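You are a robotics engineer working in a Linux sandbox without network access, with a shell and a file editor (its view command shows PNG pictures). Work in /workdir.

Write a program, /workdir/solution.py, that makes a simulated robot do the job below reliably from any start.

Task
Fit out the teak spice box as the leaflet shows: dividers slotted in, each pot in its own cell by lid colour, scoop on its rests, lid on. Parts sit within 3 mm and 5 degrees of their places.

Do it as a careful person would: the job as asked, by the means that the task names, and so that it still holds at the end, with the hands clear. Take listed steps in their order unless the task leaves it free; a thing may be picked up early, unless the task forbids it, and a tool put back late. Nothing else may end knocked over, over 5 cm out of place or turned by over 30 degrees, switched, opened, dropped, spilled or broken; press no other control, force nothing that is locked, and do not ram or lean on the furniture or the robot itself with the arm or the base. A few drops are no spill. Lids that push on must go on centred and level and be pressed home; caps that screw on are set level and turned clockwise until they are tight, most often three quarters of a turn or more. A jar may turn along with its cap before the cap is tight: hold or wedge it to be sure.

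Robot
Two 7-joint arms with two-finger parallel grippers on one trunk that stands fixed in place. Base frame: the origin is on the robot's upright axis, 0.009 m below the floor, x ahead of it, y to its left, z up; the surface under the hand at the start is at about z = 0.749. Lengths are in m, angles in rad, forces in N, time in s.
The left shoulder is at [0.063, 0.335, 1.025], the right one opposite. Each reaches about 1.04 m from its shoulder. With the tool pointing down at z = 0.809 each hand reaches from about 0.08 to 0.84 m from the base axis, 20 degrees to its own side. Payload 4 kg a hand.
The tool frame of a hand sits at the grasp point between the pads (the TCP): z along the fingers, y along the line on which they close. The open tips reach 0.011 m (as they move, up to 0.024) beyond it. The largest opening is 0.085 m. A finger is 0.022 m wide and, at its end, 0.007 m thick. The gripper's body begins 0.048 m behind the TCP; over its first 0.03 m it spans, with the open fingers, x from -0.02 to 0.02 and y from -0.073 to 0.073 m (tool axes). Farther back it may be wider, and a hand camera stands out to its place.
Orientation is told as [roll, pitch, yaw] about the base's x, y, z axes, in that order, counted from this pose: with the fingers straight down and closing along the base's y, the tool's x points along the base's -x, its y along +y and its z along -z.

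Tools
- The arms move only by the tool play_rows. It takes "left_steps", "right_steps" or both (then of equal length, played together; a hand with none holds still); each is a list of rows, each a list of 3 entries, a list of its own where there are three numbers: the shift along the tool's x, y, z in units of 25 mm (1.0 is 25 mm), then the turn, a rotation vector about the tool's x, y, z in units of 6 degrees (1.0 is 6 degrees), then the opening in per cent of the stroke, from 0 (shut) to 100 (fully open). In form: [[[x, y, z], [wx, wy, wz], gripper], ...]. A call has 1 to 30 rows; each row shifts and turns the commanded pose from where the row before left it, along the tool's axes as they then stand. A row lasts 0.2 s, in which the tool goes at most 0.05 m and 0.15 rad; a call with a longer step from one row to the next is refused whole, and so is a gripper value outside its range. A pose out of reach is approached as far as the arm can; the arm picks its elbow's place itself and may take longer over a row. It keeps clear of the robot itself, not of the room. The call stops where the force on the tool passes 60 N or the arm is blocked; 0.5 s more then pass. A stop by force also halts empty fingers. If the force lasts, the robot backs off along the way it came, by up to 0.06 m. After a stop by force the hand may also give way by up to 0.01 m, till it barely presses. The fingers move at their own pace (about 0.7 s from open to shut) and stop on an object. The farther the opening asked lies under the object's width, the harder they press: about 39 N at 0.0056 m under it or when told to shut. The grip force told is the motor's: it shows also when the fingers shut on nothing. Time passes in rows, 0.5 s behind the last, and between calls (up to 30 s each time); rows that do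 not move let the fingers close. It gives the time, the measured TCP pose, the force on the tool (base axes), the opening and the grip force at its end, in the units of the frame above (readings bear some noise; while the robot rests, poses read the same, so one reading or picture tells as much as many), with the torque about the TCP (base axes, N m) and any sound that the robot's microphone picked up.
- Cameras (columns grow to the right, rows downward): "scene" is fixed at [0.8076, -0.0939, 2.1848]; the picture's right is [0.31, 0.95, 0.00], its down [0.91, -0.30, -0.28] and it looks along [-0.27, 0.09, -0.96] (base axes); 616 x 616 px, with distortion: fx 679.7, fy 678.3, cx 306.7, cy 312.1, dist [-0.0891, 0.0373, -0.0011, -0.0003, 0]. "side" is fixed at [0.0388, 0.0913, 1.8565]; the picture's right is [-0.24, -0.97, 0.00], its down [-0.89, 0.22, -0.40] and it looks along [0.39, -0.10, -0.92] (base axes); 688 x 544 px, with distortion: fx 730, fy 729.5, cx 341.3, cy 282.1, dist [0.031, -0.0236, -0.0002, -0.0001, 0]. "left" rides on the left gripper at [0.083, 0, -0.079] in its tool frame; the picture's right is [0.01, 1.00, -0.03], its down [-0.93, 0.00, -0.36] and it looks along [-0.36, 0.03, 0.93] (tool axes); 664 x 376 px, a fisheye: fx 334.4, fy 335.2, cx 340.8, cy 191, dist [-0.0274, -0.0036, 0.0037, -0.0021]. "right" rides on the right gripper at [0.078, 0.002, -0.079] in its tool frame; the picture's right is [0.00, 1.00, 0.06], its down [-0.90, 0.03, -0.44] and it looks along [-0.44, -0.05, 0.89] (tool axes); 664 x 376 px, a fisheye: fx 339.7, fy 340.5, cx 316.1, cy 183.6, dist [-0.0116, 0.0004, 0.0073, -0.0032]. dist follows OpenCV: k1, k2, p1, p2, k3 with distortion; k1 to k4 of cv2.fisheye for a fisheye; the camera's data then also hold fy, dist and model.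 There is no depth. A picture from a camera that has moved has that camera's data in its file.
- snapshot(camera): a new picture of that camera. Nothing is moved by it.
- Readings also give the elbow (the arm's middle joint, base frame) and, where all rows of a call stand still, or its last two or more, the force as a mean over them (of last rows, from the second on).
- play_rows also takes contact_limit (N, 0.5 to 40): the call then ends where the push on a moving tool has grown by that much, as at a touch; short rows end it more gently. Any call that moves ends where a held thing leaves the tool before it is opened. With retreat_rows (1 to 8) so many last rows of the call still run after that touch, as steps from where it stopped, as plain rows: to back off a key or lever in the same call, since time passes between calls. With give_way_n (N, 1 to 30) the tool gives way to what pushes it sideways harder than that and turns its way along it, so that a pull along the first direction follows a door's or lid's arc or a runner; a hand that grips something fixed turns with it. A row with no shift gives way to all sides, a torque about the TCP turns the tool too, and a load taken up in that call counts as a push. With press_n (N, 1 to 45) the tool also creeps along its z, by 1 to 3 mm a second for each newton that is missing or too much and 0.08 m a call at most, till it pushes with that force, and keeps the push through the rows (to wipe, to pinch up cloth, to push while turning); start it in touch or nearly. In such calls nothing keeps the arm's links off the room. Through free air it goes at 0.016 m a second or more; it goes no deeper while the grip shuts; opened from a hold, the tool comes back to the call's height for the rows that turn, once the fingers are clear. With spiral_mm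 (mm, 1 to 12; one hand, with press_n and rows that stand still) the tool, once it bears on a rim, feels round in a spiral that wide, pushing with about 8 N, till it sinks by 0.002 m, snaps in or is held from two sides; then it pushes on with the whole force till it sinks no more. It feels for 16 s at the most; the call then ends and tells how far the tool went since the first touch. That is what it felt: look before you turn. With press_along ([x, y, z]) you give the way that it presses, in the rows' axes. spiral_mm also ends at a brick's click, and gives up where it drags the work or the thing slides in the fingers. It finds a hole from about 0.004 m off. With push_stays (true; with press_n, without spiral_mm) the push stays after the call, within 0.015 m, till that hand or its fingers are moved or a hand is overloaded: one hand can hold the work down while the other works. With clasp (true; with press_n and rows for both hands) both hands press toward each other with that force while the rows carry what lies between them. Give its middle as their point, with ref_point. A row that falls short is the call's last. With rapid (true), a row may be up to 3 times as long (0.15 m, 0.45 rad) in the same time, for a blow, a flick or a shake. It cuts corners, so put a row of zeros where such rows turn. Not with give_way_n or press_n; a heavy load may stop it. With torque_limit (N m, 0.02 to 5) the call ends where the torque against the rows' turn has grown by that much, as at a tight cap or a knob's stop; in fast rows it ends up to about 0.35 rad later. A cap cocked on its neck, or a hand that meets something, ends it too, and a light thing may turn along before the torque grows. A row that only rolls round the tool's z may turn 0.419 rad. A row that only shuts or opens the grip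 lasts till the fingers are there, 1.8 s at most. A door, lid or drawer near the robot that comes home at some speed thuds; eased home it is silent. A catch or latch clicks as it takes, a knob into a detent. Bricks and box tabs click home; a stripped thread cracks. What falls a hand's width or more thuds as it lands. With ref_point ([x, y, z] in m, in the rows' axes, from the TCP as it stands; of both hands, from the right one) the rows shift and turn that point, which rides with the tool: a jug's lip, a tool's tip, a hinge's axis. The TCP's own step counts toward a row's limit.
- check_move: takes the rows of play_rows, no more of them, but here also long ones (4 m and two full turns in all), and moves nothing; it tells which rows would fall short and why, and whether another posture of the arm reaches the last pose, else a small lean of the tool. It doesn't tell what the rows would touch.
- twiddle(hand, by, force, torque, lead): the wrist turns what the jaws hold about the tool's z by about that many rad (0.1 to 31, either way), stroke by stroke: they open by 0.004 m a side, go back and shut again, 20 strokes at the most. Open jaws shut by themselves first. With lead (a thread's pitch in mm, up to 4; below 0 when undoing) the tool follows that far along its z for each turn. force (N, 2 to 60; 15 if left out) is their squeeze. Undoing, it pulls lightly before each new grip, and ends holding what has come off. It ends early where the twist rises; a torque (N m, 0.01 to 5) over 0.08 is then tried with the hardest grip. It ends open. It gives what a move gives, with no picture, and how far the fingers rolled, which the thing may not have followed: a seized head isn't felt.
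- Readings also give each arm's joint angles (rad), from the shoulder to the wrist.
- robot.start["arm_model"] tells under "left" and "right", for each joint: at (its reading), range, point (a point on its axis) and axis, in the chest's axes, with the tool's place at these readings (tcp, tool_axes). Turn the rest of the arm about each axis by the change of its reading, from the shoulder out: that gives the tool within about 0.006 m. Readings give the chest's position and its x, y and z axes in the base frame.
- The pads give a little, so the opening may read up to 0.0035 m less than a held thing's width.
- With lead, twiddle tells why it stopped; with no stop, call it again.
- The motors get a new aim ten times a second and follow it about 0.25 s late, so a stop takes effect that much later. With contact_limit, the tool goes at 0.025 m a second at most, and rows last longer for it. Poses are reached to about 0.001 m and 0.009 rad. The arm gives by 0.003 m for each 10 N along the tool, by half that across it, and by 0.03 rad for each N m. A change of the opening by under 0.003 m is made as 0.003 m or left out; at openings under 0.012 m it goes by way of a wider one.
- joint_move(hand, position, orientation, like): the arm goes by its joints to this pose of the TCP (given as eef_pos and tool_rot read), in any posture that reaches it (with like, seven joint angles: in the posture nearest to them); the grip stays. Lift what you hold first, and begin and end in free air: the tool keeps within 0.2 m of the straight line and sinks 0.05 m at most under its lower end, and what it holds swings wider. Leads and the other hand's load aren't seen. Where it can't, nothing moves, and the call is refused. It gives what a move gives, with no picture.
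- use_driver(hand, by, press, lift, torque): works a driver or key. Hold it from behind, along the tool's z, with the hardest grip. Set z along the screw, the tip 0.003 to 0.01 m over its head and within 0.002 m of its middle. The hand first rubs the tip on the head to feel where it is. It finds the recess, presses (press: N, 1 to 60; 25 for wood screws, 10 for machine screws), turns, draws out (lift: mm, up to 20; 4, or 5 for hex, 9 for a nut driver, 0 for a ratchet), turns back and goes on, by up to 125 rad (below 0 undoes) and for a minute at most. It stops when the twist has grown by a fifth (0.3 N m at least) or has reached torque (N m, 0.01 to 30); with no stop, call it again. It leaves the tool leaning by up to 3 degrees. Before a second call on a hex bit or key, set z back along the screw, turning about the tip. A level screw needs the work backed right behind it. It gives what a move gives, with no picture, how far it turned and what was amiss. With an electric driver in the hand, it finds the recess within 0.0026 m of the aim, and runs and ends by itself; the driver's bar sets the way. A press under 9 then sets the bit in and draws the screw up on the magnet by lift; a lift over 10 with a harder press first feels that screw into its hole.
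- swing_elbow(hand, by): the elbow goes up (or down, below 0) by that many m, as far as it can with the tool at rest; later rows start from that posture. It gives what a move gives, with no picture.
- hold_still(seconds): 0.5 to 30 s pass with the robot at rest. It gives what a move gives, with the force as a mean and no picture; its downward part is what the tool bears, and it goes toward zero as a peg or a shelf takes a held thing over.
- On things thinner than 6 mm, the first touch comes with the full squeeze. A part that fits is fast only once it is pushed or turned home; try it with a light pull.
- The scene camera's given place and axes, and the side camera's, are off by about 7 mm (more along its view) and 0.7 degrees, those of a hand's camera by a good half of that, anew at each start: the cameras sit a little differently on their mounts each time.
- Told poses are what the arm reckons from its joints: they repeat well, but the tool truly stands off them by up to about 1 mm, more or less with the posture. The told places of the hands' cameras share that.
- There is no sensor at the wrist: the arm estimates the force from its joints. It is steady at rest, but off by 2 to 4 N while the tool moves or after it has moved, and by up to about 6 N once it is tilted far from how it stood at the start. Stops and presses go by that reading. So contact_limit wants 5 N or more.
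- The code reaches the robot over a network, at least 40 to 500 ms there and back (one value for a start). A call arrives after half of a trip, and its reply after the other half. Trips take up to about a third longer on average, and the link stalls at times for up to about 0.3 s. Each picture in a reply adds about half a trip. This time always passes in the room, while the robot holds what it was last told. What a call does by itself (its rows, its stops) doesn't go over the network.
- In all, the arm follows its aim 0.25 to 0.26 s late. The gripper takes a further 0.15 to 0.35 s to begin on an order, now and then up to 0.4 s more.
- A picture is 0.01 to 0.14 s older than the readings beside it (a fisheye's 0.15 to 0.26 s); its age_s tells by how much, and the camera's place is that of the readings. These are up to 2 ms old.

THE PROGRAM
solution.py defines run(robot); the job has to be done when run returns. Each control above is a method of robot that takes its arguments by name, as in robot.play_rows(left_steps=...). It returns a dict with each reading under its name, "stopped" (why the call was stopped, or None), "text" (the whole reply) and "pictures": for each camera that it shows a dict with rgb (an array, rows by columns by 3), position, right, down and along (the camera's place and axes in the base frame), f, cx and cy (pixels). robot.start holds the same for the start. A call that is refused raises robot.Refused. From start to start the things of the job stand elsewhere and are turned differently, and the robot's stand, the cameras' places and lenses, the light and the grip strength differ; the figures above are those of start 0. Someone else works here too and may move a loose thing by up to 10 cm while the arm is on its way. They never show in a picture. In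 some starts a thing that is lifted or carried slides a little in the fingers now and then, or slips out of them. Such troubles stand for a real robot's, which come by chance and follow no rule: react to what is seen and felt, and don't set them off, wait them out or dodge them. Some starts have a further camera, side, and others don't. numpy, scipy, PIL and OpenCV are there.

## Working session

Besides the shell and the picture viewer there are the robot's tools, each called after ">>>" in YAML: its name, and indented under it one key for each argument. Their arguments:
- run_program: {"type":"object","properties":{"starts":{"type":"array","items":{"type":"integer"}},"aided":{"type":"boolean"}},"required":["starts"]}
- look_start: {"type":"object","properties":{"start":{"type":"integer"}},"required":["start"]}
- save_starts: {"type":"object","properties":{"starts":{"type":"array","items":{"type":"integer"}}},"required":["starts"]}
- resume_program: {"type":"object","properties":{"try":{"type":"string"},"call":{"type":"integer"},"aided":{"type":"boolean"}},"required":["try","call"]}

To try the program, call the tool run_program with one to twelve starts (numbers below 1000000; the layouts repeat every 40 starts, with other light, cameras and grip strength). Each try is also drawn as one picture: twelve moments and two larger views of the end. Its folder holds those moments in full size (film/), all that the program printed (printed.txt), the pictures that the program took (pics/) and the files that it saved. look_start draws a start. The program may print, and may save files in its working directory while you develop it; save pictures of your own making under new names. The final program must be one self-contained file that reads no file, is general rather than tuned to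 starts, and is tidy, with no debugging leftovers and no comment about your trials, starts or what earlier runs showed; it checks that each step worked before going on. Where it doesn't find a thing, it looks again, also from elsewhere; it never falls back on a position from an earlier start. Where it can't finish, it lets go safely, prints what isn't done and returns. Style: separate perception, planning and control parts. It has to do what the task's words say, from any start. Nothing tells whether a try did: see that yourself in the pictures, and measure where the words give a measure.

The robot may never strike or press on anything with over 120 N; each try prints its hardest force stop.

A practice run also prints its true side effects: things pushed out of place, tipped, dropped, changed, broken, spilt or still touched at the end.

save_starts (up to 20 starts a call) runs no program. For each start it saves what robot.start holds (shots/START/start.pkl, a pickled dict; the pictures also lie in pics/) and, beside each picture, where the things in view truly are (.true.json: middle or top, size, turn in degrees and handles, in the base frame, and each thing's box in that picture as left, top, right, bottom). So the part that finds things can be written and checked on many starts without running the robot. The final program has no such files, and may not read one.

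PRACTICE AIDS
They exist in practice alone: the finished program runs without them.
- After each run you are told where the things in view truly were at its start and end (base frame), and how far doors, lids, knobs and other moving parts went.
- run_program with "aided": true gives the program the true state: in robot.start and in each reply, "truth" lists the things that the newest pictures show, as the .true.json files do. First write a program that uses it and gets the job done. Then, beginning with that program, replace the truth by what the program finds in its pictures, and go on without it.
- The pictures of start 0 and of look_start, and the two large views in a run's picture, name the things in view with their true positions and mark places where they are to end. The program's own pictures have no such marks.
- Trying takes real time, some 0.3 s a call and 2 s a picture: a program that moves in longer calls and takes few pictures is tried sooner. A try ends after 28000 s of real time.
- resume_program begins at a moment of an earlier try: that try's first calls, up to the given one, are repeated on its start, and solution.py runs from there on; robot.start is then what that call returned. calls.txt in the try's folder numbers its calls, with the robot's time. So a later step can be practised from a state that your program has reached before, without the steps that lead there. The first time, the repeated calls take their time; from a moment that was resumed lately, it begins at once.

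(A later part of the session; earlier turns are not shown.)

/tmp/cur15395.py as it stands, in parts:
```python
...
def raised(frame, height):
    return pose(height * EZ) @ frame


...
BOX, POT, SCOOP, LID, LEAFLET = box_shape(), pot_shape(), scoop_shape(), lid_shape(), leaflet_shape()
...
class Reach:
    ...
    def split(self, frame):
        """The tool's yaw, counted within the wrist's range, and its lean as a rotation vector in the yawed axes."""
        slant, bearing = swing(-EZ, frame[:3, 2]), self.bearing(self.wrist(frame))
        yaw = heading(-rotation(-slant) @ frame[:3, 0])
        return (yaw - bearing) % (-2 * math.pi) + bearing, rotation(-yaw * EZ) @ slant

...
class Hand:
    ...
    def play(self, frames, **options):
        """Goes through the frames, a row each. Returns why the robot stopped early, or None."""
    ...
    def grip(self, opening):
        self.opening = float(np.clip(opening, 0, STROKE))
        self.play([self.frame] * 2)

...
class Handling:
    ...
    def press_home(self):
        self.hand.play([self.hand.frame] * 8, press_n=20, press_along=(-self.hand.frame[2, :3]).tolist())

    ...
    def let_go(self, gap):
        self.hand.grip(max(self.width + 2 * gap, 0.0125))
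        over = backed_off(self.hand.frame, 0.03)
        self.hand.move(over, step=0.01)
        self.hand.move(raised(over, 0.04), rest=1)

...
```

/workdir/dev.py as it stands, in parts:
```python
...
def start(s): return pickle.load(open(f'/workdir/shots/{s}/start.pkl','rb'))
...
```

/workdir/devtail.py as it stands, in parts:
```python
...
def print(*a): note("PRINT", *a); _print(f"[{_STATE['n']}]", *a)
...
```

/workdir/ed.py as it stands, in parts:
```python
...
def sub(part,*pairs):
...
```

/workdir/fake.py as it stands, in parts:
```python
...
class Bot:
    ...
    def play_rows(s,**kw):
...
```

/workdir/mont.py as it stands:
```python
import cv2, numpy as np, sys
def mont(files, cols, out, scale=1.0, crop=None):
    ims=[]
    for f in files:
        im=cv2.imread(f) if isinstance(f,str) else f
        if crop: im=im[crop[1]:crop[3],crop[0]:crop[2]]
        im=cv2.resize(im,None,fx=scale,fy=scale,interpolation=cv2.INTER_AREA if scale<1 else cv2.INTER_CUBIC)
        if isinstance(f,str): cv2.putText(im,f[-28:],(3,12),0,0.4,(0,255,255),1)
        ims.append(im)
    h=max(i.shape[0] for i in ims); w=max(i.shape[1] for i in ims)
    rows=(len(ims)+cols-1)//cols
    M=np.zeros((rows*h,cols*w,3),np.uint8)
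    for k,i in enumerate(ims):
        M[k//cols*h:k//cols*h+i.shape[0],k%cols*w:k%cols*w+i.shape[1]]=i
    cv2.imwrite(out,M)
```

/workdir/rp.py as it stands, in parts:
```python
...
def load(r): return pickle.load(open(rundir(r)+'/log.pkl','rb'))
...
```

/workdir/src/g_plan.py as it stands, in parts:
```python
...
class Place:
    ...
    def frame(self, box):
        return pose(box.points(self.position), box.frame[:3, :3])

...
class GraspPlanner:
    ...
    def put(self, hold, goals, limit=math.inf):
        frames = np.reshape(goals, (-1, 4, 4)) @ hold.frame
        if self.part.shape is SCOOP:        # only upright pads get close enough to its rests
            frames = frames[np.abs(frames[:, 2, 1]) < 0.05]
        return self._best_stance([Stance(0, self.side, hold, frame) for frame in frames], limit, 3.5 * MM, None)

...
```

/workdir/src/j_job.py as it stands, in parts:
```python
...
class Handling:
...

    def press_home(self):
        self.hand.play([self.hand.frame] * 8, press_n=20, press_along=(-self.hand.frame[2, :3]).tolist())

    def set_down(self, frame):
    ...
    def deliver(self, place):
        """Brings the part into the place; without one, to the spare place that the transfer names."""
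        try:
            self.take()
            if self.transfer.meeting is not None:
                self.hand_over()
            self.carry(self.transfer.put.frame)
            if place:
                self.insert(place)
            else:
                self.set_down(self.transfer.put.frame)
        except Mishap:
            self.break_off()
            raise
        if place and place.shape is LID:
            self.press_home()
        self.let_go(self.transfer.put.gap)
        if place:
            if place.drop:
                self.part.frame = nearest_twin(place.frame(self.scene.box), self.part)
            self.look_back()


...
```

View /workdir/runs/043_start330/film.png

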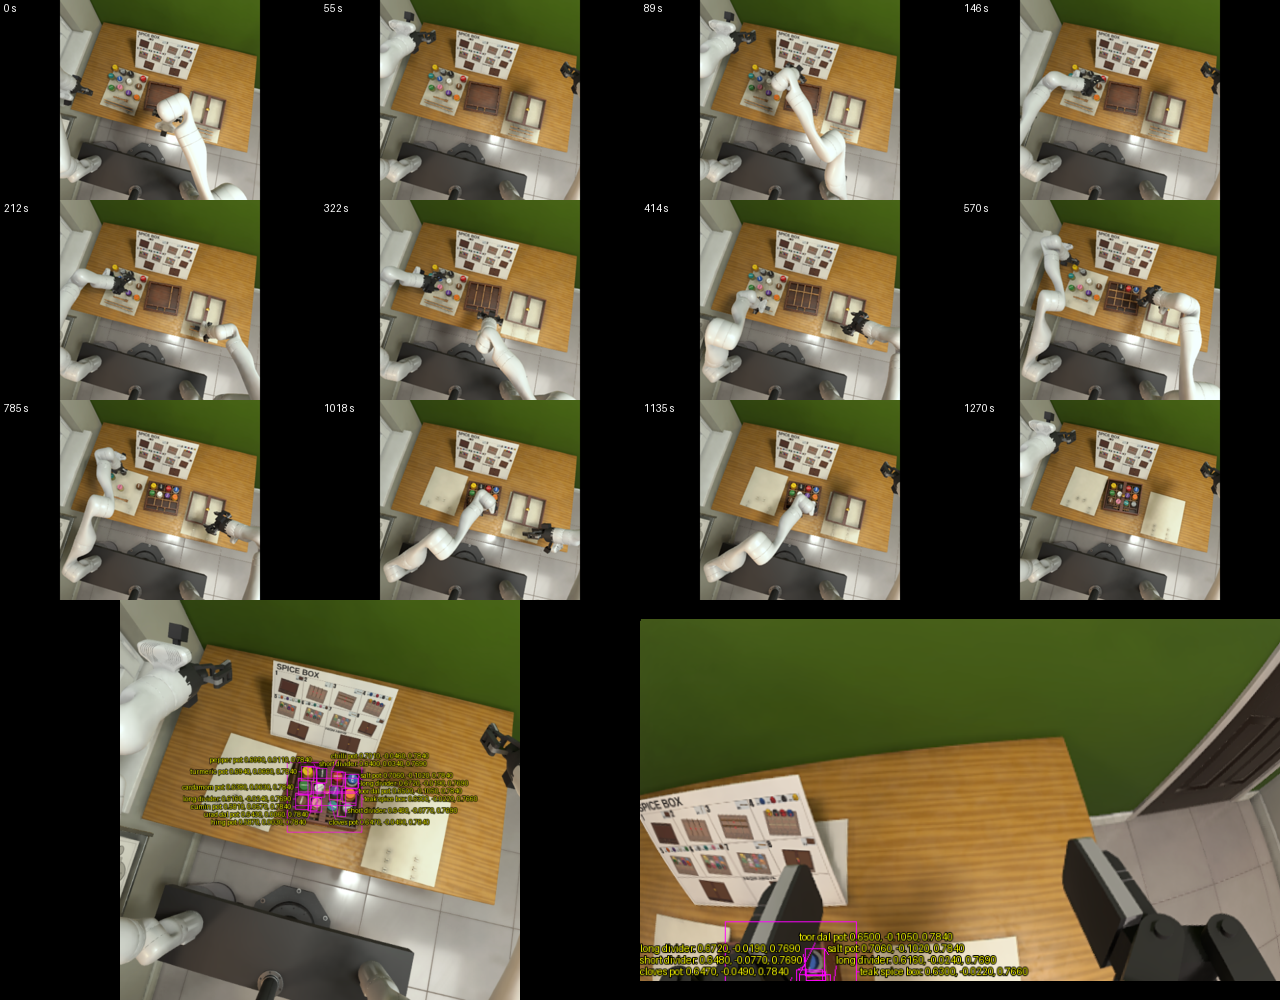

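```bash
cd /workdir && python - <<'E'
from rp import *
import glob
for d in sorted(glob.glob('runs/04[23]_start*')):
    run=d[5:8]+'/'+d.split('start')[1]
    S,L=load(run)
    for i,(n,k,c) in enumerate(L):
        if 'press_n' in k:
            s='left' if 'left_steps' in k else 'right'
            J=[i-3,i,i+1,i+2,i+3]
            z=[L[j][2][s+'_eef_pos'][2] for j in J]
            t=[L[j][2]['time_s'] for j in J]
            print(run,s[0],np.round((np.array(z)-z[0])*1000,1),c[s+'_force'],np.round(np.diff(t),1),L[i+1][2][s+'_width'],L[i+1][2][s+'_force'])
E
```

```text
042/300 r [ 0.  -0.1  0.  18.5 70. ] [-5.5, -3.0, 17.0] [3.  2.5 2.  1.6] 0.0352 [1.2, -0.2, 0.4]
042/312 r [ 0.  -0.4 -0.2 16.7 69.4] [-8.2, -2.7, 16.2] [3.  2.7 2.  1.6] 0.0368 [-1.9, 0.3, -0.6]
042/313 r [ 0.  -0.1  0.  16.8 69.7] [-7.3, -3.8, 16.3] [3.1 2.3 2.1 1.6] 0.0348 [0.0, -0.2, 0.7]
042/314 r [ 0.  -0.5 -0.4 17.7 68.8] [-4.4, -3.7, 15.4] [2.9 2.6 2.  1.6] 0.0381 [0.0, -1.5, -0.5]
042/315 r [ 0.   0.   0.1 17.8 70.2] [-8.5, -3.6, 15.7] [4.4 2.6 2.3 2. ] 0.0372 [-3.1, 0.2, 0.6]
042/316 r [ 0.  -0.3 -0.1 18.1 70.4] [-6.4, -2.8, 16.7] [3.1 2.7 2.1 1.6] 0.0368 [-0.5, 0.4, 2.9]
042/320 r [ 0.  -1.1 -1.  17.7 68.5] [-5.6, -3.9, 15.8] [2.8 2.2 1.9 1.6] 0.036 [-0.4, -0.2, 0.7]
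042/321 r [ 0.  -0.2 -0.5 18.3 68.5] [-5.3, -2.4, 15.6] [3.3 3.  2.1 1.8] 0.0384 [-2.4, -0.2, 0.5]
042/322 r [ 0.   0.   0.1 20.4 70. ] [-5.6, -1.1, 16.3] [3.3 2.4 2.1 1.7] 0.0389 [-1.3, 3.1, 2.0]
042/323 r [ 0.  -0.2 -0.1 21.1 69.4] [-4.2, -3.6, 17.3] [2.7 2.2 2.  1.5] 0.0356 [-1.1, 0.3, 0.4]
042/326 r [ 0.  -0.9 -0.8 16.5 69. ] [-5.9, -2.5, 15.4] [3.1 1.8 2.1 1.7] 0.0347 [-1.1, 1.3, -0.5]
042/327 r [ 0.  -1.7 -1.6 15.7 69. ] [-7.5, -4.8, 16.0] [3.  2.2 2.  1.7] 0.0355 [-2.2, 0.0, -1.4]
043/324 r [ 0.   0.   0.1 18.3 70.2] [-4.8, -2.7, 16.1] [2.7 2.2 1.9 1.6] 0.0372 [0.1, 0.3, 1.8]
043/325 r [ 0.  -2.3 -2.2 16.4 68.1] [-1.8, -1.5, 14.5] [3.  2.2 2.1 1.6] 0.0379 [-0.1, 0.9, 2.2]
043/328 r [ 0.  -3.1 -3.  15.2 67.5] [-1.8, -3.0, 16.0] [2.7 1.9 1.9 1.6] 0.0352 [-0.3, -0.2, -0.9]
043/329 r [ 0.  -2.7 -2.8 15.5 67.2] [-2.6, -2.4, 14.6] [4.2 2.6 2.3 2. ] 0.0359 [0.9, 0.1, -0.8]
043/330 r [ 0.   0.   0.1 -6.5 70.3] [-4.3, -2.1, 16.4] [3.3 2.9 1.4 1.7] 0.036 [0.2, 0.8, 1.4]
043/331 r [ 0.   0.   0.  21.6 69.8] [-1.4, -2.5, 16.4] [2.7 2.2 2.  1.5] 0.0355 [2.4, -0.4, 2.5]
043/332 r [ 0.   0.   0.4 18.5 71.2] [-1.6, -3.3, 15.5] [3.3 2.4 2.1 1.8] 0.0365 [2.4, -0.2, -0.2]
043/333 r [ 0.  -1.3 -1.3 17.6 68.6] [-4.8, -4.3, 15.5] [2.7 2.3 1.9 1.6] 0.036 [0.1, -0.3, -0.7]
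043/334 r [ 0.  -0.3  0.2 18.8 70.7] [-3.4, -7.4, 15.1] [3.9 2.9 2.3 1.9] 0.0364 [-1.0, -3.1, -1.6]
043/339 r [ 0.   0.   0.1 18.5 70.3] [-4.4, -1.2, 16.4] [3.8 2.5 2.3 1.9] 0.036 [1.2, 2.0, -1.8]
043/341 r [ 0.   0.   0.1 21.9 70.2] [-4.0, -1.6, 15.8] [2.9 1.9 2.  1.7] 0.0381 [-0.8, 0.4, 1.0]
043/342 r [ 0.  -2.3 -2.3 16.6 68. ] [-2.5, -2.4, 15.3] [3.5 2.4 2.1 1.7] 0.0351 [0.7, 0.5, 0.0]
```

```bash
cd /workdir && python - <<'E'
from rp import *
for run in ('043/330','043/331'):
    S,L=load(run)
    prev={}
    out=[]
    for i,(n,k,c) in enumerate(L):
        if n=='snapshot' or isinstance(c,str): continue
        if n=='play_rows':
            s='left' if 'left_steps' in k else 'right'
            rows=np.array([r[0] for r in k[s+'_steps']])*25
            if len(rows)==7 and abs(rows[:,2].sum()+30)<0.5 and prev:
                out.append((i+1,round(float(np.linalg.norm(np.array(c[s+'_eef_pos'])-prev[s+'_eef_pos'])*1000),1),round(c['time_s']-prev['time_s'],1)))
        prev=c
    print(run,out)
E
```

```text
043/330 [(67, 30.0, 2.1), (90, 28.3, 2.1), (113, 30.0, 2.1), (139, 30.3, 2.1), (163, 30.5, 2.1), (226, 30.1, 2.1), (247, 30.3, 2.1), (289, 30.2, 2.1), (310, 30.0, 2.1), (331, 30.1, 2.1), (352, 27.3, 2.2), (373, 29.8, 2.2), (394, 30.6, 2.1), (415, 27.9, 2.1), (453, 30.1, 2.2), (471, 30.0, 2.1), (487, 30.0, 2.1), (503, 29.7, 2.2), (551, 6.6, 1.4)]
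043/331 [(69, 27.2, 1.9), (124, 30.7, 2.0), (147, 30.1, 1.9), (170, 30.1, 2.0), (212, 30.1, 1.9), (233, 30.2, 2.0), (254, 30.5, 2.0), (275, 29.8, 2.0), (296, 30.5, 2.0), (320, 30.2, 2.0), (341, 30.5, 2.0), (362, 30.2, 2.0), (383, 27.9, 1.9), (404, 30.4, 1.9), (425, 28.5, 2.0), (461, 29.4, 2.0), (478, 30.2, 2.0), (494, 30.0, 2.0), (510, 30.7, 2.0), (559, 21.6, 2.0)]
```

```bash
cd /workdir && grep -n "press_n" src/*.py; cat > solution.py <<'E'
def run(robot):
    print("start", robot.start["right_eef_pos"], robot.start["right_width"])
    r = robot.play_rows(right_steps=[[[0, 0, -1.2], [0, 0, 0], 42.2]] + [[[0, 0, 0], [0, 0, 0], 42.2]] * 6)
    print("30 mm up in one row, then rest", r["right_eef_pos"], r["right_force"], r["stopped"])
E
```

```text
src/j_job.py:185:        self.hand.play([self.hand.frame] * 8, press_n=20, press_along=(-self.hand.frame[2, :3]).tolist())
```

>>> resume_program:
  try: "043_start330"
  call: 550

```text
start 330: the program ran to its end; ended at 1259 s after 1 calls; force stops 0; side effects: the hand isn't clear of spice lid; picture: runs/044_start330/film.png
truly, at the start (base frame, m): teak spice box middle [0.629, -0.022, 0.766], turned -86.0 degrees; short divider middle [0.418, -0.347, 0.767], turned 88.0 degrees; short divider middle [0.452, -0.348, 0.767], turned 88.0 degrees; short divider middle [0.475, -0.351, 0.767], turned 89.0 degrees; long divider middle [0.481, 0.28, 0.767], turned 86.0 degrees; long divider middle [0.499, 0.287, 0.767], turned 86.0 degrees; turmeric pot middle [0.762, 0.39, 0.782], turned -93.0 degrees; pepper pot middle [0.745, 0.259, 0.782], turned -144.0 degrees; chilli pot middle [0.731, 0.158, 0.782], turned -64.0 degrees; salt pot middle [0.683, 0.326, 0.782], turned -152.0 degrees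; cardamom pot middle [0.603, 0.366, 0.782], turned -53.0 degrees; urad dal pot middle [0.684, 0.253, 0.782], turned 146.0 degrees; cloves pot middle [0.596, 0.231, 0.782], turned -175.0 degrees; toor dal pot middle [0.578, 0.165, 0.782], turned 118.0 degrees; cumin pot middle [0.665, 0.172, 0.782], turned -174.0 degrees; hing pot middle [0.621, 0.304, 0.782], turned -7.0 degrees
truly, at the end (base frame, m): teak spice box middle [0.629, -0.022, 0.766], turned -86.0 degrees; short divider middle [0.648, -0.077, 0.769], turned 4.0 degrees; short divider middle [0.644, -0.022, 0.769], turned 4.0 degrees; short divider middle [0.64, 0.034, 0.769], turned 4.0 degrees; long divider middle [0.616, -0.024, 0.769], turned 94.0 degrees; long divider middle [0.671, -0.019, 0.769], turned 94.0 degrees; turmeric pot middle [0.694, 0.066, 0.784], turned -119.0 degrees; pepper pot middle [0.699, 0.01, 0.784], turned -171.0 degrees; chilli pot middle [0.701, -0.046, 0.784], turned -76.0 degrees; salt pot middle [0.706, -0.102, 0.784], turned -178.0 degrees; cardamom pot middle [0.638, 0.063, 0.784], turned -80.0 degrees; urad dal pot middle [0.642, 0.006, 0.784], turned 136.0 degrees; cloves pot middle [0.646, -0.049, 0.784], turned 172.0 degrees; toor dal pot middle [0.65, -0.105, 0.784], turned 107.0 degrees; cumin pot middle [0.581, 0.057, 0.784], turned 176.0 degrees; hing pot middle [0.586, 0.003, 0.784], turned -18.0 degrees
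start [0.6284, -0.0231, 0.8478] 0.036
30 mm up in one row, then rest [0.6288, -0.0233, 0.8663] [-1.0, 0.6, 0.3] None
```

```bash
cd /workdir && cp -r src src_v43 && python - <<'E'
from ed import sub
sub('j', '''    def press_home(self):
        self.hand.play([self.hand.frame] * 8, press_n=20, press_along=(-self.hand.frame[2, :3]).tolist())
''', '''    def press_home(self, gap):
        """Presses the lid down and lets go. The press leaves the arm's aim low, so the hand lifts off in one row."""
        hand = self.hand
        hand.play([hand.frame] * 8, press_n=20, press_along=(-hand.frame[2, :3]).tolist())
        hand.grip(self.width + 2 * gap)
        hand.play([raised(hand.frame, height) for height in (0.03, 0.06, 0.08, 0.08)])
''', '''        if place and place.shape is LID:
            self.press_home()
        self.let_go(self.transfer.put.gap)
''', '''        if place and place.shape is LID:
            self.press_home(self.transfer.put.gap)
        else:
            self.let_go(self.transfer.put.gap)
''')
E
grep -n "LID" src/g_plan.py src/f_reach.py; ./nv.sh 043/334 1 800 '   fit|track [a-z]* True|colours|=====|width|inserted|take cost|RESULT|add |STOP stopped in row [0-9]* \(.* hand\): the force on the tool changed' | head -70
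```

```text
src/g_plan.py:58:                                    Place(8, LID, (0, 0, LEDGE), RIM - LEDGE, "lid")]
src/g_plan.py:85:    if shape is LID:
src/g_plan.py:187:    WRIST = WRIST_SOLIDS.skin()
src/g_plan.py:289:    solids = WRIST_SOLIDS + finger_solids(first.width + 2 * HANDOVER_GAP)
src/f_reach.py:213:    options, target, screen = [], load.middle, WRIST_SOLIDS.placed(worker)
[28 83s] calibrate [476.71 77.86 749.02] 12.87 0.9176 box sup 0.73 0.73/173 0.65/178 0.75/168 0.69/139 0.70/178 0.71/137 0.70/163 0.72/173 0.73/149 0.74/174 0.77/150 0.76/173 {'left': array(
[28 83s] leaflet True leaflet sup 0.86 0.84/39 0.79/37 0.71/22 0.63/6 0.61/6 0.64/7 0.78/27 0.76/23 0.62/6 0.77/13 0.67/9 0.76/17
[30 94s] leaflet True leaflet sup 0.88 0.88/58
[152 445s] STOP stopped in row 5 (left hand): the held thing left the tool; [('left', [-1.7, -0.7, -1.1])]
[155 451s] PRINT front long divider: it is not between the fingers
[155 451s] lose long divider 
[155 451s] survey [0.3 0.34 0.85] cpu 81
[164 475s] lead long divider 0.77 [284.6 364.9 761.5] lean 83.2 x [ 0.13 0.05 -0.99] z [ 0.98 -0.18 0.12]
[164 475s] lead long divider 0.61 [275.1 308.9 758.5] lean 81.6 x [ 0.15 0.01 -0.99] z [ 0.97 -0.17 0.15]
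[164 475s] inspect [0.28 0.36 0.76] long divider
[227 724s] STOP stopped in row 7 (left hand): the held thing left the tool; [('left', [-0.4, -2.1, -2.7])]
[230 730s] PRINT blue pot: it is not between the fingers
[230 730s] lose pot blue
[230 730s] survey [0.43 0.36 0.85] cpu 259
[240 759s] lead pot 0.73 [404.3 312.9 779.7] lean 89.8 x [ 0. -0. -1.] z [-0.38 -0.92 0. ]
[240 759s] inspect [0.4 0.31 0.78] pot
[290 933s] STOP stopped in row 5 (left hand): the held thing left the tool; [('left', [-1.9, -0.9, -1.0])]
[293 939s] PRINT red pot: it is not between the fingers
[293 939s] lose pot red
[293 939s] survey [0.58 0.47 0.84] cpu 303
[302 965s] inspect [0.58 0.47 0.84] pot
[308 1000s] survey [0.45 0.08 0.77] cpu 336
[316 1030s] survey [0.43 0.38 0.77] cpu 355
[325 1073s] survey [ 0.43 -0.22 0.77] cpu 376
[335 1124s] lead pot 0.54 [444.8 48.5 779.5] lean 129.5 x [ 0.09 -0.66 -0.75] z [ 0.18 0.75 -0.64]
[335 1124s] lead pot 0.51 [500.8 58.6 780.4] lean 133.2 x [ 0.1 -0.71 -0.69] z [ 0.22 0.69 -0.68]
[335 1124s] inspect [0.44 0.05 0.78] pot
[342 1166s] inspect [0.5 0.06 0.78] pot
[349 1196s] survey [0.56 0.74 0.77] cpu 416
[362 1246s] track None box sup 0.00 0.00/0 0.00/0 0.00/0 0.00/0 moved [0. 0. 0. 0. 0. 0.]
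[362 1246s] lead pot 0.51 [842.7 555.3 854.3] lean 61.1 x [-0.48 -0.16 -0.87] z [-0.88 -0.01 0.48]
[362 1246s] inspect [0.84 0.56 0.85] pot
[369 1292s] track None box sup 0.00 0.00/0 0.00/0 0.00/0 moved [0. 0. 0. 0. 0. 0.]
[369 1292s] survey [0.78 0.5 0.77] cpu 448
[377 1321s] lead pot 0.65 [987.5 574.7 771.7] lean 86.2 x [ 0. 0.07 -1. ] z [0.12 0.99 0.07]
[377 1321s] inspect [0.99 0.57 0.77] pot
[383 1360s] track None box sup 0.00 0.00/0 0.00/0 0.00/0 moved [0. 0. 0. 0. 0. 0.]
[658 2027s] lose scoop 
[658 2027s] inspect [0.37 0.39 0.77] scoop
[704 2149s] TURN roll -11.2 by 11.0 shift -0.3 aside 0.0 True
[720 2186s] TURN roll 4.6 by -4.6 shift 0.3 aside 0.2 True
[741 2249s] FINAL scoop [True, True] [-0.37 0.79 0.83 0.11 0.25 0.23] [0.19 0.82 1.41 0.06 0.35 0.13]
[741 2249s] VIEWS [ 0.25 0.35 -0.06 -0. -0.24 0.07 -1.09 1.72]
[765 2304s] SHORT right [ 0.54 0.15 -11.4 0.08 -0.08 -0. ] [0.48 0.08 0.88] [ 0.73 0.79 -0.09 1.25 0.08 1.09 -0.08]
[771 2320s] PRINT the spice box is fitted out
[771 2320s] PRINT real 2732 cpu 541 elbow (0.486, 388)
```

```bash
cd /workdir && cat src/g_plan.py
```

```text
# ======================================================================================
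# Planning: places and grasps
# ======================================================================================

HANDOVER_COST = 3.0
HANDOVER_GAP = 8 * MM       # between the part and each open finger
HANDOVER_RUN = 0.1          # of the straight way by which a hand comes and goes
ROUND_ABOUT = {POT: EZ, SCOOP: EY}


@dataclass(eq=False)
class Place:
    """Where a part belongs in the box, and how far above that it starts to enter (mm at scale 1)."""
    step: int               # of the leaflet
    shape: Shape
    position: tuple
    entry: float
    title: str
    label: str = ""
    drop: float = 0.0       # how far above it the fingers have to let go

    def frame(self, box):
        return pose(box.points(self.position), box.frame[:3, :3])

    def hover(self, scale):
        """How far above it a part is held while it is lined up."""
        return (POT_HEIGHT if self.shape is POT else self.entry) * scale * MM + 0.012

    def suits(self, part):
        return part.shape is self.shape and part.label == self.label

    def has(self, part, box):
        """Whether the part sits here."""
        if not self.suits(part):
            return False
        if self.shape is SCOOP:
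            home, aside, turn = replace(part, frame=self.frame(box)), 2.2, 3
        else:       # once these are down in their places, walls hold them closer than pictures tell
            home, aside, turn = replace(part, frame=nearest_twin(self.frame(box), part)), 4, 8
        change = difference(part.frame, home.frame)
        corners = self.shape.edges[:, :3] / MM
        rise = np.abs(part.points(corners) - home.points(corners))[:, 2].max()
        return length(change[:2]) < aside * MM and rise < 6 * MM and length(change[3:]) < turn * DEG


def places(colours):
    """The leaflet's steps in their order."""
    depth = RIM - FLOOR
    shorts = [Place(2, SHORT, (GRID_X, y, FLOOR), depth, f"{name} short divider")
              for name, y in (("right", -PITCH), ("middle", 0), ("left", PITCH))]
    longs = [Place(3, LONG, (GRID_X + x, 0, FLOOR), depth, f"{name} long divider")
             for name, x in (("back", PITCH / 2), ("front", -PITCH / 2))]
    pots = [Place(4 + row, POT, (GRID_X + (1 - row) * PITCH, (column - 1.5) * PITCH, FLOOR), depth, f"{name} pot", name)
            for (row, column), name in zip(itertools.product(range(3), range(4)), colours)]
    return shorts + longs + pots + [Place(7, SCOOP, (TROUGH_X, 0, SCOOP_AXIS_Z), 8, "scoop", drop=5 * MM),
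                                    Place(8, LID, (0, 0, LEDGE), RIM - LEDGE, "lid")]


def twins(frame, shape):
    """The poses in which a part of the shape goes into a place. The scoop can be turned upright once it is there."""
    turns = {POT: range(0, 360, 15), SHORT: (90, 270), SCOOP: range(0, 360, 10)}.get(shape, (0, 180))
    return [frame @ turned(turn * DEG * ROUND_ABOUT.get(shape, EZ)) for turn in turns]


def nearest_twin(frame, part):
    if part.shape in ROUND_ABOUT:
        axes, axis = part.frame[:3, :3], ROUND_ABOUT[part.shape]
        return pose(frame[:3, 3], rotation(swing(axes @ axis, frame[:3, :3] @ axis)) @ axes)
    return min(twins(frame, part.shape), key=lambda twin: separation(twin, part.frame)[1])


@dataclass
class Grip:
    """A spot on a part for the finger tips (mm at scale 1). The hand comes down its z and closes along its y."""
    cost: float
    spot: np.ndarray
    width: float
    most_tilt: int
    spins: tuple = (0, 180)


def grips(shape):
    if shape is LID:
        return [Grip(0, pose((KNOB_TOP - 21) * EZ), 2 * KNOB_RADIUS, 30, range(0, 360, 30))]
    if shape is POT:
        side, ends = turned(90 * DEG * EY), turned(90 * DEG * EY) @ turned(90 * DEG * EZ)
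        return [Grip(0, pose((POT_HEIGHT - 16) * EZ), 2 * CAP_RADIUS, 50, (0,)),
                Grip(0, pose((-12, 0, 17)) @ side, 2 * POT_RADIUS, 30),
                Grip(0, pose(22 * EZ) @ turned(math.pi * EY), 2 * POT_RADIUS, 40, (0,)),
                Grip(3, pose((-10, 0, POT_HEIGHT / 2)) @ ends, POT_HEIGHT, 0),
                *(Grip(4, pose((short, 14, POT_HEIGHT / 2)) @ ends, POT_HEIGHT, 10) for short in (-2, 3))]

    def across(height, along, roll, depth):
        return pose((0, along, height)) @ turned(roll * DEG * EY) @ pose(-depth * EZ) @ turned(90 * DEG * EZ)

    if shape is SCOOP:
        return [Grip(abs(along + 5) / 20 + abs(roll) / 40 + spin / 90,
                     across(0, along, roll, 4.5), 2 * HANDLE_RADIUS, 20, (spin,))
                for along, roll, spin in itertools.product((-5, 3, -20, 54), range(-180, 180, 10), (0, 180))]
    alongs = (0, 10, -10, 18, -18, 21, -21, 31, -31, 48, -48)
    by_faces = [Grip((along / 22) ** 2 + (2 - depth) / 12, across(15, along, roll, depth), 2 * DIVIDER_HALF, 40)
                for along, roll, depth in itertools.product(alongs, (0, 180), (2, -3, -6))]
    by_faces += [Grip((along / 22) ** 2 + 2, across(15, along, roll, 14.3), 2 * DIVIDER_HALF, 20)
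                 for along, roll in itertools.product(alongs, (0, 180))]
    by_edges = [Grip((along / 30) ** 2 + (5 - depth) / 2 + tilt / 15,
                     across(15, along, roll, depth), DIVIDER_HEIGHT, tilt)
                for along, roll, depth, tilt in itertools.product(alongs, (90, 270), (5, 2.5, 1.5), (0, 30))]
    return by_faces + by_edges


@dataclass
class Hold:
    """The tool's frame in a part's, and the part's width between the fingers."""
    cost: float
    frame: np.ndarray
    width: float


@functools.cache
def holds(shape, scale):
    """All ways to hold a part of the shape, the best first."""
    found = []
    for grip in grips(shape):
        spot, width = pose(grip.spot[:3, 3] * scale * MM, grip.spot[:3, :3]), grip.width * scale * MM
        for spin, tilt in itertools.product(grip.spins, range(-grip.most_tilt, grip.most_tilt + 1, 10)):
            axes = pointing_down(spin * DEG, tilt * DEG)
            tips = 8 * MM * abs(math.sin(tilt * DEG)) * EZ + 6 * MM * axes[:, 2] * [1, 1, 0]
            frame = spot @ pose(tips - tip_reach(width) * axes[:, 2], axes)
            found.append(Hold(grip.cost + (tilt / 35) ** 2, frame, width))
    return sorted(found, key=lambda hold: hold.cost)


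@functools.cache
def finger_skin(opening):
    return finger_solids(opening).skin()


def is_level(frame):
    """Whether the tool comes from the side rather than from above."""
    return frame[2, 2] > -0.45


def backed_off(frame, distance):
    """The tool's frame drawn back as nearly upward as the planes of its pads allow, or else out from under the sill."""
    if is_level(frame):
        return frame @ pose(-(distance + SILL_DEPTH * MM) * EZ)
    return pose(distance * unit(EZ - frame[2, 1] * frame[:3, 1])) @ frame


def stood_up(divider, slant):
    """The frame of a slanting divider once its foot is pushed up to the holders it leans on, and that foot's way."""
    half = DIVIDER_HEIGHT / 2 * abs(math.sin(slant))
    beyond = np.clip(HOLDER_HEIGHT * abs(math.tan(slant)) - half - 4, 0, 7)
    toward = unit(divider.frame[2, 2] * divider.frame[:3, 2] * [1, 1, 0])
    stood, size = divider.rolled(slant), divider.scale * MM
    frame = pose(beyond * size * toward) @ raised(stood.frame, divider.lowest() - stood.lowest())
    return frame, (0.9 * half + beyond) * size


@dataclass
class Stance:
    """A frame of one hand's tool at a part, with the gap that each finger leaves to it when open."""
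    cost: float
    side: str = ""
    hold: Hold = None
    frame: np.ndarray = None
    gap: float = 0.0


@dataclass
class Transfer:
    """A part's way from where it lies to a goal. If it changes hands, the meeting is its frame at that moment."""
    cost: float
    part: Thing = None
    take: Stance = None
    put: Stance = None
    meeting: np.ndarray = None


class GraspPlanner:
    """Chooses how one hand takes a part and puts it down, by the arm's ease and the room round the fingers."""

    GAPS = np.array([12, 9, 6, 4, 2.5]) * MM
    LIFT = 0.09
    WRIST = WRIST_SOLIDS.skin()

    def __init__(self, scene, part, side, reach):
        self.part, self.side, self.reach = part, side, reach
        self.obstacles, self.nook = solids_of(scene.others(part)) + scene.fixtures(), scene.nook()
        self.at_sill = self.nook.distance(part.core()).min() < 0.04
        on_table = self.at_sill or (part.lowest() < scene.table + 4 * MM and part.middle[2] < scene.table + 13 * MM)
        self.ground = scene.table + (0 if on_table else MAT) + (1.5 * MM if part.shape is SCOOP else 0)
        self.holds, self.fumbles = holds(part.shape, part.scale), scene.fumbles

    def improve(self, best, goals, surcharge):
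        """A transfer by this hand to one of the goals that costs less than the best so far, or else that one."""
        for hold in self.holds:
            cost = hold.cost + surcharge
            if cost >= best.cost:
                break
            put = self.put(hold, goals, best.cost - cost)
            if put.frame is None:
                continue
            take = self.take(hold, best.cost - cost - put.cost, put.frame)
            if cost + take.cost + put.cost < best.cost:
                best = Transfer(cost + take.cost + put.cost, self.part, take, put)
        return best

    def put(self, hold, goals, limit=math.inf):
        frames = np.reshape(goals, (-1, 4, 4)) @ hold.frame
        if self.part.shape is SCOOP:        # only upright pads get close enough to its rests
            frames = frames[np.abs(frames[:, 2, 1]) < 0.05]
        return self._best_stance([Stance(0, self.side, hold, frame) for frame in frames], limit, 3.5 * MM, None)

    def take(self, hold, limit=math.inf, onward=None):
        part = self.part
        starts = twins(part.frame, POT) if part.shape is POT else [part.frame]
        options = [Stance(0, self.side, hold, start @ hold.frame) for start in starts]
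        if part.shape in DIVIDERS and abs(part.frame[2, 0] * part.frame[2, 2]) > 0.05:
            options += self._askew(options[0])
        doubt = 4 * self.fumbles.count(hold.width) if not is_standing(part) else 0
        best = self._best_stance(options, limit - doubt, 6 * MM, onward)
        return replace(best, cost=best.cost + doubt)

    def _askew(self, square):
        """Further stances at a leaning divider, which the fingers set right or stand up as they close."""
        part, hold = self.part, square.hold
        slant, pads = math.atan(part.frame[2, 0] / part.frame[2, 2]), (tip_reach(hold.width) - 0.004) * EZ
        is_flat, pivot = abs(slant) > 72 * DEG, pose(carry(square.frame, pads))
        skews = (10, 19, 28) if hold.width < 0.01 else (9,) if is_flat else ()
        options = [replace(square, cost=(skew / 14) ** 2,
                           frame=pivot @ turned(sign * skew * DEG * part.frame[:3, 1]) @ inverse(pivot) @ square.frame)
                   for skew, sign in itertools.product(skews, SIGNS)]
        frame, sweep = stood_up(part, slant)
        if not is_flat and carry(frame @ hold.frame, pads)[2] < part.middle[2]:
            options.append(replace(square, cost=0.5, frame=frame @ hold.frame, gap=sweep))
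        return options

    def _best_stance(self, options, limit, wanted_room, onward):
        best = Stance(math.inf)
        efforts = [(option.cost + self._effort(option.frame, onward), option) for option in options]
        for effort, option in sorted(efforts, key=lambda item: item[0]):
            if not effort < min(best.cost, limit):
                break
            room, gap = self._room(option, wanted_room)
            cost = effort + 8 * max(0.0, 1 - room / wanted_room) ** 2 if room > -MM else math.inf
            if cost < best.cost:
                best = replace(option, cost=cost, gap=option.gap + gap)
        return best

    def _effort(self, frame, onward):
        if frame[2, 2] > -0.15 or (is_level(frame) and not self.at_sill):
            return math.inf
        reach, yaw = self.reach, self.reach.split(frame)[0]
        roll = yaw - reach.bearing(reach.wrist(frame)) + math.pi
        spin = 0.0 if onward is None else yaw - reach.split(onward)[0]
        strain = max(reach.strain(frame), reach.strain(raised(backed_off(frame, 0), self.LIFT)))
        toward_partner = max(0.0, reach.sign * frame[1, 2])
        return 2 * strain + 0.1 * roll ** 2 + 0.04 * spin ** 2 + (1 + frame[2, 2]) + 2 * toward_partner

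    def _room(self, stance, wanted):
        """The least room on either side of the fingers, with the further gap that makes it largest."""
        frame, width, obstacles = stance.frame, stance.hold.width + 2 * stance.gap, self.obstacles
        if stance.cost:
            obstacles += self.part.solids()
        if not is_level(frame):
            obstacles += self.nook
        best, wrist = (-math.inf, 0.0), carry(frame, self.WRIST)
        around = min(obstacles.near(frame[:3, 3], 0.2).distance(wrist).min(),
                     wrist[:, 2].min() - self.ground - 0.015) / 2
        close = obstacles.near(frame[:3, 3], 0.08)
        sinking = tip_reach(stance.hold.width) * frame[2, 2]
        for gap in self.GAPS[(self.GAPS <= 2 * wanted) & (width + 2 * self.GAPS < STROKE)]:
            skin = carry(frame, finger_skin(width + 2 * gap))
            lowest = skin[:, 2].min() + sinking - tip_reach(width + 2 * gap) * frame[2, 2]
            if best[0] < min(gap, wanted, around) and lowest > self.ground - 0.6 * MM:
                best = max(best, (min(gap, around, close.distance(skin).min()), gap))
        return best


def hands_fit(first, second):
    """Whether two hands can share a part with these holds, and each draw back from it."""
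    relative = inverse(first.frame) @ second.frame
    bodies = np.array([(0, 0, -0.065), (0, 0, -0.12), (0.075, 0, -0.09)])
    if gap_between(bodies, carry(relative, bodies)) < 0.1:
        return False
    solids = WRIST_SOLIDS + finger_solids(first.width + 2 * HANDOVER_GAP)
    fingers, wrist = carry(relative, finger_skin(second.width + 2 * HANDOVER_GAP)), carry(relative, GraspPlanner.WRIST)
    shifts = [0 * EZ, 0.02 * EZ, 0.04 * EZ, -0.02 * relative[:3, 2], -0.04 * relative[:3, 2]]
    return all(solids.distance(fingers + shift).min() > 0.008 and solids.distance(wrist + shift).min() > 0.014
               for shift in shifts)


def best_meeting(planners, stances, level):
    """Where above the level a part is passed between the hands most easily: (cost, the part's frame)."""
    part, tools = planners[0].part, [stance.hold.frame for stance in stances]
    across = unit(sum(planner.reach.sign * tool[:3, 2] for planner, tool in zip(planners, tools)))
    centred = turned(swing(across + 1e-6, -EY)) @ pose(-(tools[0] + tools[1])[:3, 3] / 2)
    skin = np.vstack([part.shape.solids.skin() * part.scale] + [carry(tool, OPEN_HAND) for tool in tools])
    best = (math.inf, None)
    for spin, yaw, roll in itertools.product(range(0, 360, 15), (0, -25, 25), (0, -20, 20)):
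        frame = pose(0.44 * EX) @ turned(np.array([roll, 0, yaw]) * DEG) @ turned(spin * DEG * EY) @ centred
        frame = raised(frame, level - carry(frame, skin)[:, 2].min())
        if all((frame @ tool)[2, 2] < 0.1 for tool in tools):
            cost = sum(planner.reach.strain(frame @ tool @ pose(back * EZ)) + (frame @ tool)[2, 2] / 2 + 0.5
                       for planner, tool in zip(planners, tools) for back in (0, -HANDOVER_RUN))
            best = min(best, (cost + (abs(yaw) + abs(roll)) / 100, frame), key=lambda option: option[0])
    return best


def improve_by_handover(best, giver, taker, goals, level):
    """A transfer in which the part changes hands in the air, if that costs less than the best so far."""
    takes = [stance for stance in map(giver.take, giver.holds) if stance.hold]
    puts = [stance for stance in (taker.put(hold, goals) for hold in taker.holds if takes) if stance.hold]
    if giver.part.shape is POT:
        puts = [replace(put, hold=replace(put.hold, frame=turned(spin * DEG * EZ) @ put.hold.frame))
                for put in puts for spin in range(0, 360, 90)]
    pairs = sorted(((HANDOVER_COST + take.cost + take.hold.cost + put.cost + put.hold.cost, take, put)
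                    for take, put in itertools.product(takes, puts)), key=lambda pair: pair[0])
    fitting = (pair for pair in pairs if pair[0] < best.cost and hands_fit(pair[1].hold, pair[2].hold))
    for cost, take, put in itertools.islice(fitting, 24):
        strain, meeting = best_meeting((giver, taker), (take, put), level)
        if cost + strain < best.cost:
            best = Transfer(cost + strain, giver.part, take, put, meeting)
    return best


def plan_transfer(scene, reaches, parts, goals):
    """The easiest way to bring one of the parts to one of the goals, or None."""
    planners = [[GraspPlanner(scene, part, side, reach) for side, reach in reaches.items()] for part in parts]
    crossings = [(1.2 * (planner.reach.sign * (planner.part.middle - scene.box.middle)[1] < 0), planner)
                 for planner in itertools.chain(*planners)]
    best = Transfer(math.inf)
    for crossing, planner in sorted(crossings, key=lambda item: item[0]):
        best = planner.improve(best, goals, crossing)
    for pair in planners:
        is_settled = best.cost <= HANDOVER_COST or (best.part and is_standing(best.part))
        if pair[0].part.shape in (POT, *DIVIDERS) and not is_settled:
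            for giver, taker in itertools.permutations(pair):
                best = improve_by_handover(best, giver, taker, goals, scene.table + 0.12)
    return best if best.part else None


def plan_touch(scene, reaches, parts, goals):
    """A transfer that stays where it is: the easiest upright hold on a part that lies about at a goal."""
    planners = [GraspPlanner(scene, part, side, reach) for part in parts for side, reach in reaches.items()]
    best = Transfer(math.inf)
    for planner in planners:
        for hold in planner.holds:
            stance = planner.put(hold, goals[:1], best.cost)
            cost = stance.cost + hold.cost + 10 * abs(hold.frame[2, 0])
            if cost < best.cost:
                best = Transfer(cost, planner.part, stance, stance)
    return best if best.part else None


def parts_for(scene, place):
    """The parts to choose from next. What lies in the way to the place comes first, then what has fallen on the box."""
    seat = twins(place.frame(scene.box), place.shape)[0]
    way = solids_of(Thing(place.shape, raised(seat, height), scene.box.scale) for height in (0, 0.025, 0.05))
    suitable = [part for part in scene.loose() if place.suits(part)]
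    strangers = [part for part in scene.loose()
                 if part not in suitable and way.distance(part.solids().skin()).min() < 0]
    return strangers[:1] or [part for part in suitable if scene.is_in_box(part)] or suitable


def spare_places(scene, part):
    """Free places where such parts were laid out: the part's poses standing there, then lying there as it does now."""
    others, homes = solids_of(scene.others()), [home for home in scene.homes if home.shape is part.shape]
    free = [home for home in homes if lean(home.frame) < 3 * DEG and others.distance(home.solids().skin()).min() > 0]
    free = sorted(free, key=lambda home: sum(length(home.middle - other.middle) for other in homes))[:6]
    standing = [twin for home in free for twin in twins(home.frame, part.shape)]
    foot = np.r_[part.middle[:2], part.lowest()]
    lying = [pose([*home.middle[:2], home.lowest()], rotation(turn * DEG * EZ)) @ pose(-foot) @ part.frame
             for home in free for turn in range(0, 360, 30) if part.shape is POT]
    return standing, lying


def refuge_for(scene, part, stance, reach):
    """A frame at which the hand could set the part down, holding it as in that stance."""
    planner = GraspPlanner(scene, part, stance.side, reach)
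    spares = (planner.put(stance.hold, goals) for goals in spare_places(scene, part))
    return next((spare for spare in spares if spare.hold), stance).frame
```

```bash
cd /workdir && diff -r src_v43 src; cat src/*.py > solution.py; awk 'length>120' solution.py | wc -l; python -m pyflakes solution.py 2>&1 | head; grep -nE "truth|open\(|pickle|imwrite|savez|trial[s ]|start [0-9]|earlier|debug|TODO" solution.py | head -20; grep -n "print(" solution.py; sed -n 1,40p solution.py
```

```text
diff -r src_v43/j_job.py src/j_job.py
184,185c184,189
<     def press_home(self):
<         self.hand.play([self.hand.frame] * 8, press_n=20, press_along=(-self.hand.frame[2, :3]).tolist())
---
>     def press_home(self, gap):
>         """Presses the lid down and lets go. The press leaves the arm's aim low, so the hand lifts off in one row."""
>         hand = self.hand
>         hand.play([hand.frame] * 8, press_n=20, press_along=(-hand.frame[2, :3]).tolist())
>         hand.grip(self.width + 2 * gap)
>         hand.play([raised(hand.frame, height) for height in (0.03, 0.06, 0.08, 0.08)])
274,275c278,280
<             self.press_home()
<         self.let_go(self.transfer.put.gap)
---
>             self.press_home(self.transfer.put.gap)
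>         else:
>             self.let_go(self.transfer.put.gap)
0
python3.13: No module named pyflakes
794:    """The things, less those within the distance of an earlier one."""
913:        trials = [trial.rolled(roll * DEG) for roll in ((0, 12, -12, 28, -28) if thing.shape is SCOOP else (0,))]
914:        match, trial = max(((fit([one], views, [resting_play(one, shift, 1.0, tilt)], others, reach=16), one)
915:                            for one in trials), key=lambda found: found[0].support(found[1]))
2081:            trial = replace(part, frame=hand.frame @ self.grasped)
2294:            print(f"{place.title}: {mishap}")
2358:            print("not done: everything")
2360:            print("not done: " + ", ".join(place.title for place in self.scene.empty_places()))
2362:            print("the spice box is fitted out")
2370:        print(mishap)
import collections
import functools
import itertools
import math
from dataclasses import dataclass, field, replace

import cv2
import numpy as np
from scipy.ndimage import gaussian_filter1d
from scipy.optimize import linear_sum_assignment
from scipy.spatial.transform import Rotation

MM = 0.001
DEG = math.pi / 180
EX, EY, EZ = np.eye(3)


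# ======================================================================================
# Geometry: poses are 4 x 4 matrices
# ======================================================================================

def pose(position=(0, 0, 0), axes=np.eye(3)):
    out = np.eye(4)
    out[:3, :3], out[:3, 3] = axes, position
    return out


def rotation(vector):
    return cv2.Rodrigues(np.array(vector, float))[0]


def rotation_vector(matrix):
    return Rotation.from_matrix(matrix[:3, :3]).as_rotvec()


def turned(vector):
    return pose(axes=rotation(vector))


def inverse(frame):
```

```bash
cd /workdir && ls runs/043_start330/pics | wc -l; ls runs/043_start330/pics | tail -8; cat "runs/043_start330/pics/$(ls runs/043_start330/pics | grep json | tail -1)" | head -c 900; echo; cat rp.py; cat src/c_view.py
```

```text
318
599_left.json
599_left.png
600_right.json
600_right.png
606_left.json
606_left.png
607_right.json
607_right.png
{"position": [0.7083, -0.0208, 0.9976], "right": [0.015, -0.9948, 0.1005], "down": [-0.8789, 0.0348, 0.4759], "along": [-0.477, -0.0955, -0.8738], "f": 344.1, "cx": 336.0, "cy": 189.9, "fy": 344.9, "dist": [0.0036, -0.0046, 0.0052, -0.0032], "model": "fisheye", "age_s": 0.231}
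import os,sys,pickle,glob,types
os.environ.setdefault('OMP_NUM_THREADS','1'); os.environ.setdefault('OPENBLAS_NUM_THREADS','1')
import numpy as np, cv2
from mont import mont
def rundir(r): return r if os.path.isdir(r) else glob.glob('/workdir/runs/*'+r.replace('/','_start'))[0]
def load(r): return pickle.load(open(rundir(r)+'/log.pkl','rb'))
class End(BaseException): pass
class Fake:
    class Refused(Exception): pass
    def __init__(s,r,until=10**9): s.start,s.log=load(r); s.i=0; s.until=until
    def __getattr__(s,name):
        def call(**kw):
            if s.i>=min(len(s.log),s.until): raise End('end')
            n,k,c=s.log[s.i]; s.i+=1
            if n!=name or set(k)!=set(kw) or k.get('camera')!=kw.get('camera'): raise End(f'diverged at {s.i}: {name} vs {n}')
            if isinstance(c,str): raise s.Refused(c)
            return {**c,'pictures':{k:{**p,'rgb':cv2.imdecode(p['rgb'],1)} for k,p in c['pictures'].items()}}
        return call
def module(src):
    M=types.ModuleType('sol'); sys.modules['sol']=M; exec(compile(open(src).read(),src,'exec'),M.__dict__); M._print=lambda *a:None; return M
def replay(r,until=10**9,src=None,hook=None):
    M=module(src or rundir(r)+'/solution.py'); M._STATE.update(replay=1,keep=1)
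    init=M.Job.__init__
    def keep(self,robot): init(self,robot); M.job=self
    M.Job.__init__=keep
    if hook: hook(M)
    try: M.run(Fake(r,until))
    except End as e:
        if str(e)!='end': print(e)
    return M
def draw(M,view,things,others=(),z=2,col=(0,255,0),crop=None):
    im=cv2.resize(view.rgb[...,::-1].astype(np.uint8),None,fx=z,fy=z,interpolation=cv2.INTER_CUBIC); pts=[]
    for t in things:
        P,E=M.visible_edges(t,view,M.solids_of(o for o in {*things,*others} if o is not t))
        A,B=[((view.pixels(P+g*E)*z+(z-1)/2)*16).astype(int) for g in(.5,-.5)]; pts+=list(A/16)
        for a,b in zip(A,B): cv2.line(im,tuple(map(int,a)),tuple(map(int,b)),col,1,cv2.LINE_AA,4)
    if crop:
        c=(np.min(pts,0)+np.max(pts,0))/2 if pts else view.pixels(things[0].middle)*z
        im=cv2.getRectSubPix(im,crop,tuple(map(float,np.round(c))))
    return im
def show(M,sel,out='v/a.png',z=3,crop=(640,480),cols=None):
    ims=[]
    for n,kind in sel:
        n,t,V,O,s=[f for f in M._FITS if f[0]==n and kind in f[1].shape.kind][-1]
        for v in V:
            im=draw(M,v,[t],O,z,crop=crop); cv2.putText(im,f'{n} {v.camera}',(3,12),0,.45,(0,255,255)); ims.append(im)
    mont(ims,cols or 2,out)


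# ======================================================================================
# Perception: pictures
# ======================================================================================

def camera_frame(picture):
    left, _, right = np.linalg.svd(np.array([picture["right"], picture["down"], picture["along"]], float).T)
    return pose(picture["position"], left @ right)


class View:
    """A picture with its camera's pose and lens, and the parts of the robot that stand in its way."""

    def __init__(self, picture, camera, blockers, correction):
        self.camera, self.blockers = camera, blockers
        self.rgb = np.asarray(picture["rgb"], np.float32)
        self.frame = camera_frame(picture) @ correction
        self.focal = np.array([picture["f"], picture.get("fy", picture["f"])])
        self.centre = np.array([picture["cx"], picture["cy"]])
        self.fisheye = picture.get("model") == "fisheye"
        self.distortion = np.array(picture.get("dist", np.zeros(5)))

    @property
    def eye(self):
        return self.frame[:3, 3]

    def lens(self, local):
        """Pixels of points given in the camera's own axes."""
        x, y, z = np.moveaxis(local, -1, 0)
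        k = self.distortion
        if self.fisheye:
            radius = np.hypot(x, y) + 1e-12
            angle = np.arctan2(radius, z)
            gain = angle * np.polyval([k[3], k[2], k[1], k[0], 1], np.minimum(angle ** 2, 1.7)) / radius
            across, down = x * gain, y * gain
        else:
            x, y = x / np.maximum(z, 1e-3), y / np.maximum(z, 1e-3)
            square = np.minimum(x * x + y * y, 1.0)
            gain = np.polyval([k[4], k[1], k[0], 1], square)
            across = x * gain + 2 * k[2] * x * y + k[3] * (square + 2 * x * x)
            down = y * gain + k[2] * (square + 2 * y * y) + 2 * k[3] * x * y
        return np.stack([across, down], -1) * self.focal + self.centre

    def pixels(self, points):
        return self.lens(carry(inverse(self.frame), points))

    def holds(self, pixels, border=5):
        inside = ((pixels > border) & (pixels < np.array(self.rgb.shape[1::-1]) - 1 - border)).all(-1)
        return inside & (length((pixels - self.centre) / self.focal) < 0.97)

    def sees(self, points, others=Solids()):
        return self.holds(self.pixels(points)) & ~(self.blockers + others).hide(self.eye, points, 0.5 * MM)

    def colours(self, pixels, interpolation=cv2.INTER_LINEAR):
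        grid = np.atleast_3d(pixels.reshape(len(pixels), -1, 2)).astype(np.float32)
        found = cv2.remap(self.rgb, grid, None, interpolation, borderMode=cv2.BORDER_REPLICATE)
        return found.reshape(pixels.shape[:-1] + (3,))

    def flattened(self, points):
        """The picture laid on a grid of points, and where on the grid it tells something."""
        pixels = self.pixels(points)
        coarse = points[::6, ::6]
        hidden = self.blockers.hide(self.eye, coarse, 3 * MM).reshape(coarse.shape[:2])
        hidden = hidden.repeat(6, 0).repeat(6, 1)[:points.shape[0], :points.shape[1]]
        return self.colours(pixels), self.holds(pixels) & ~hidden
```

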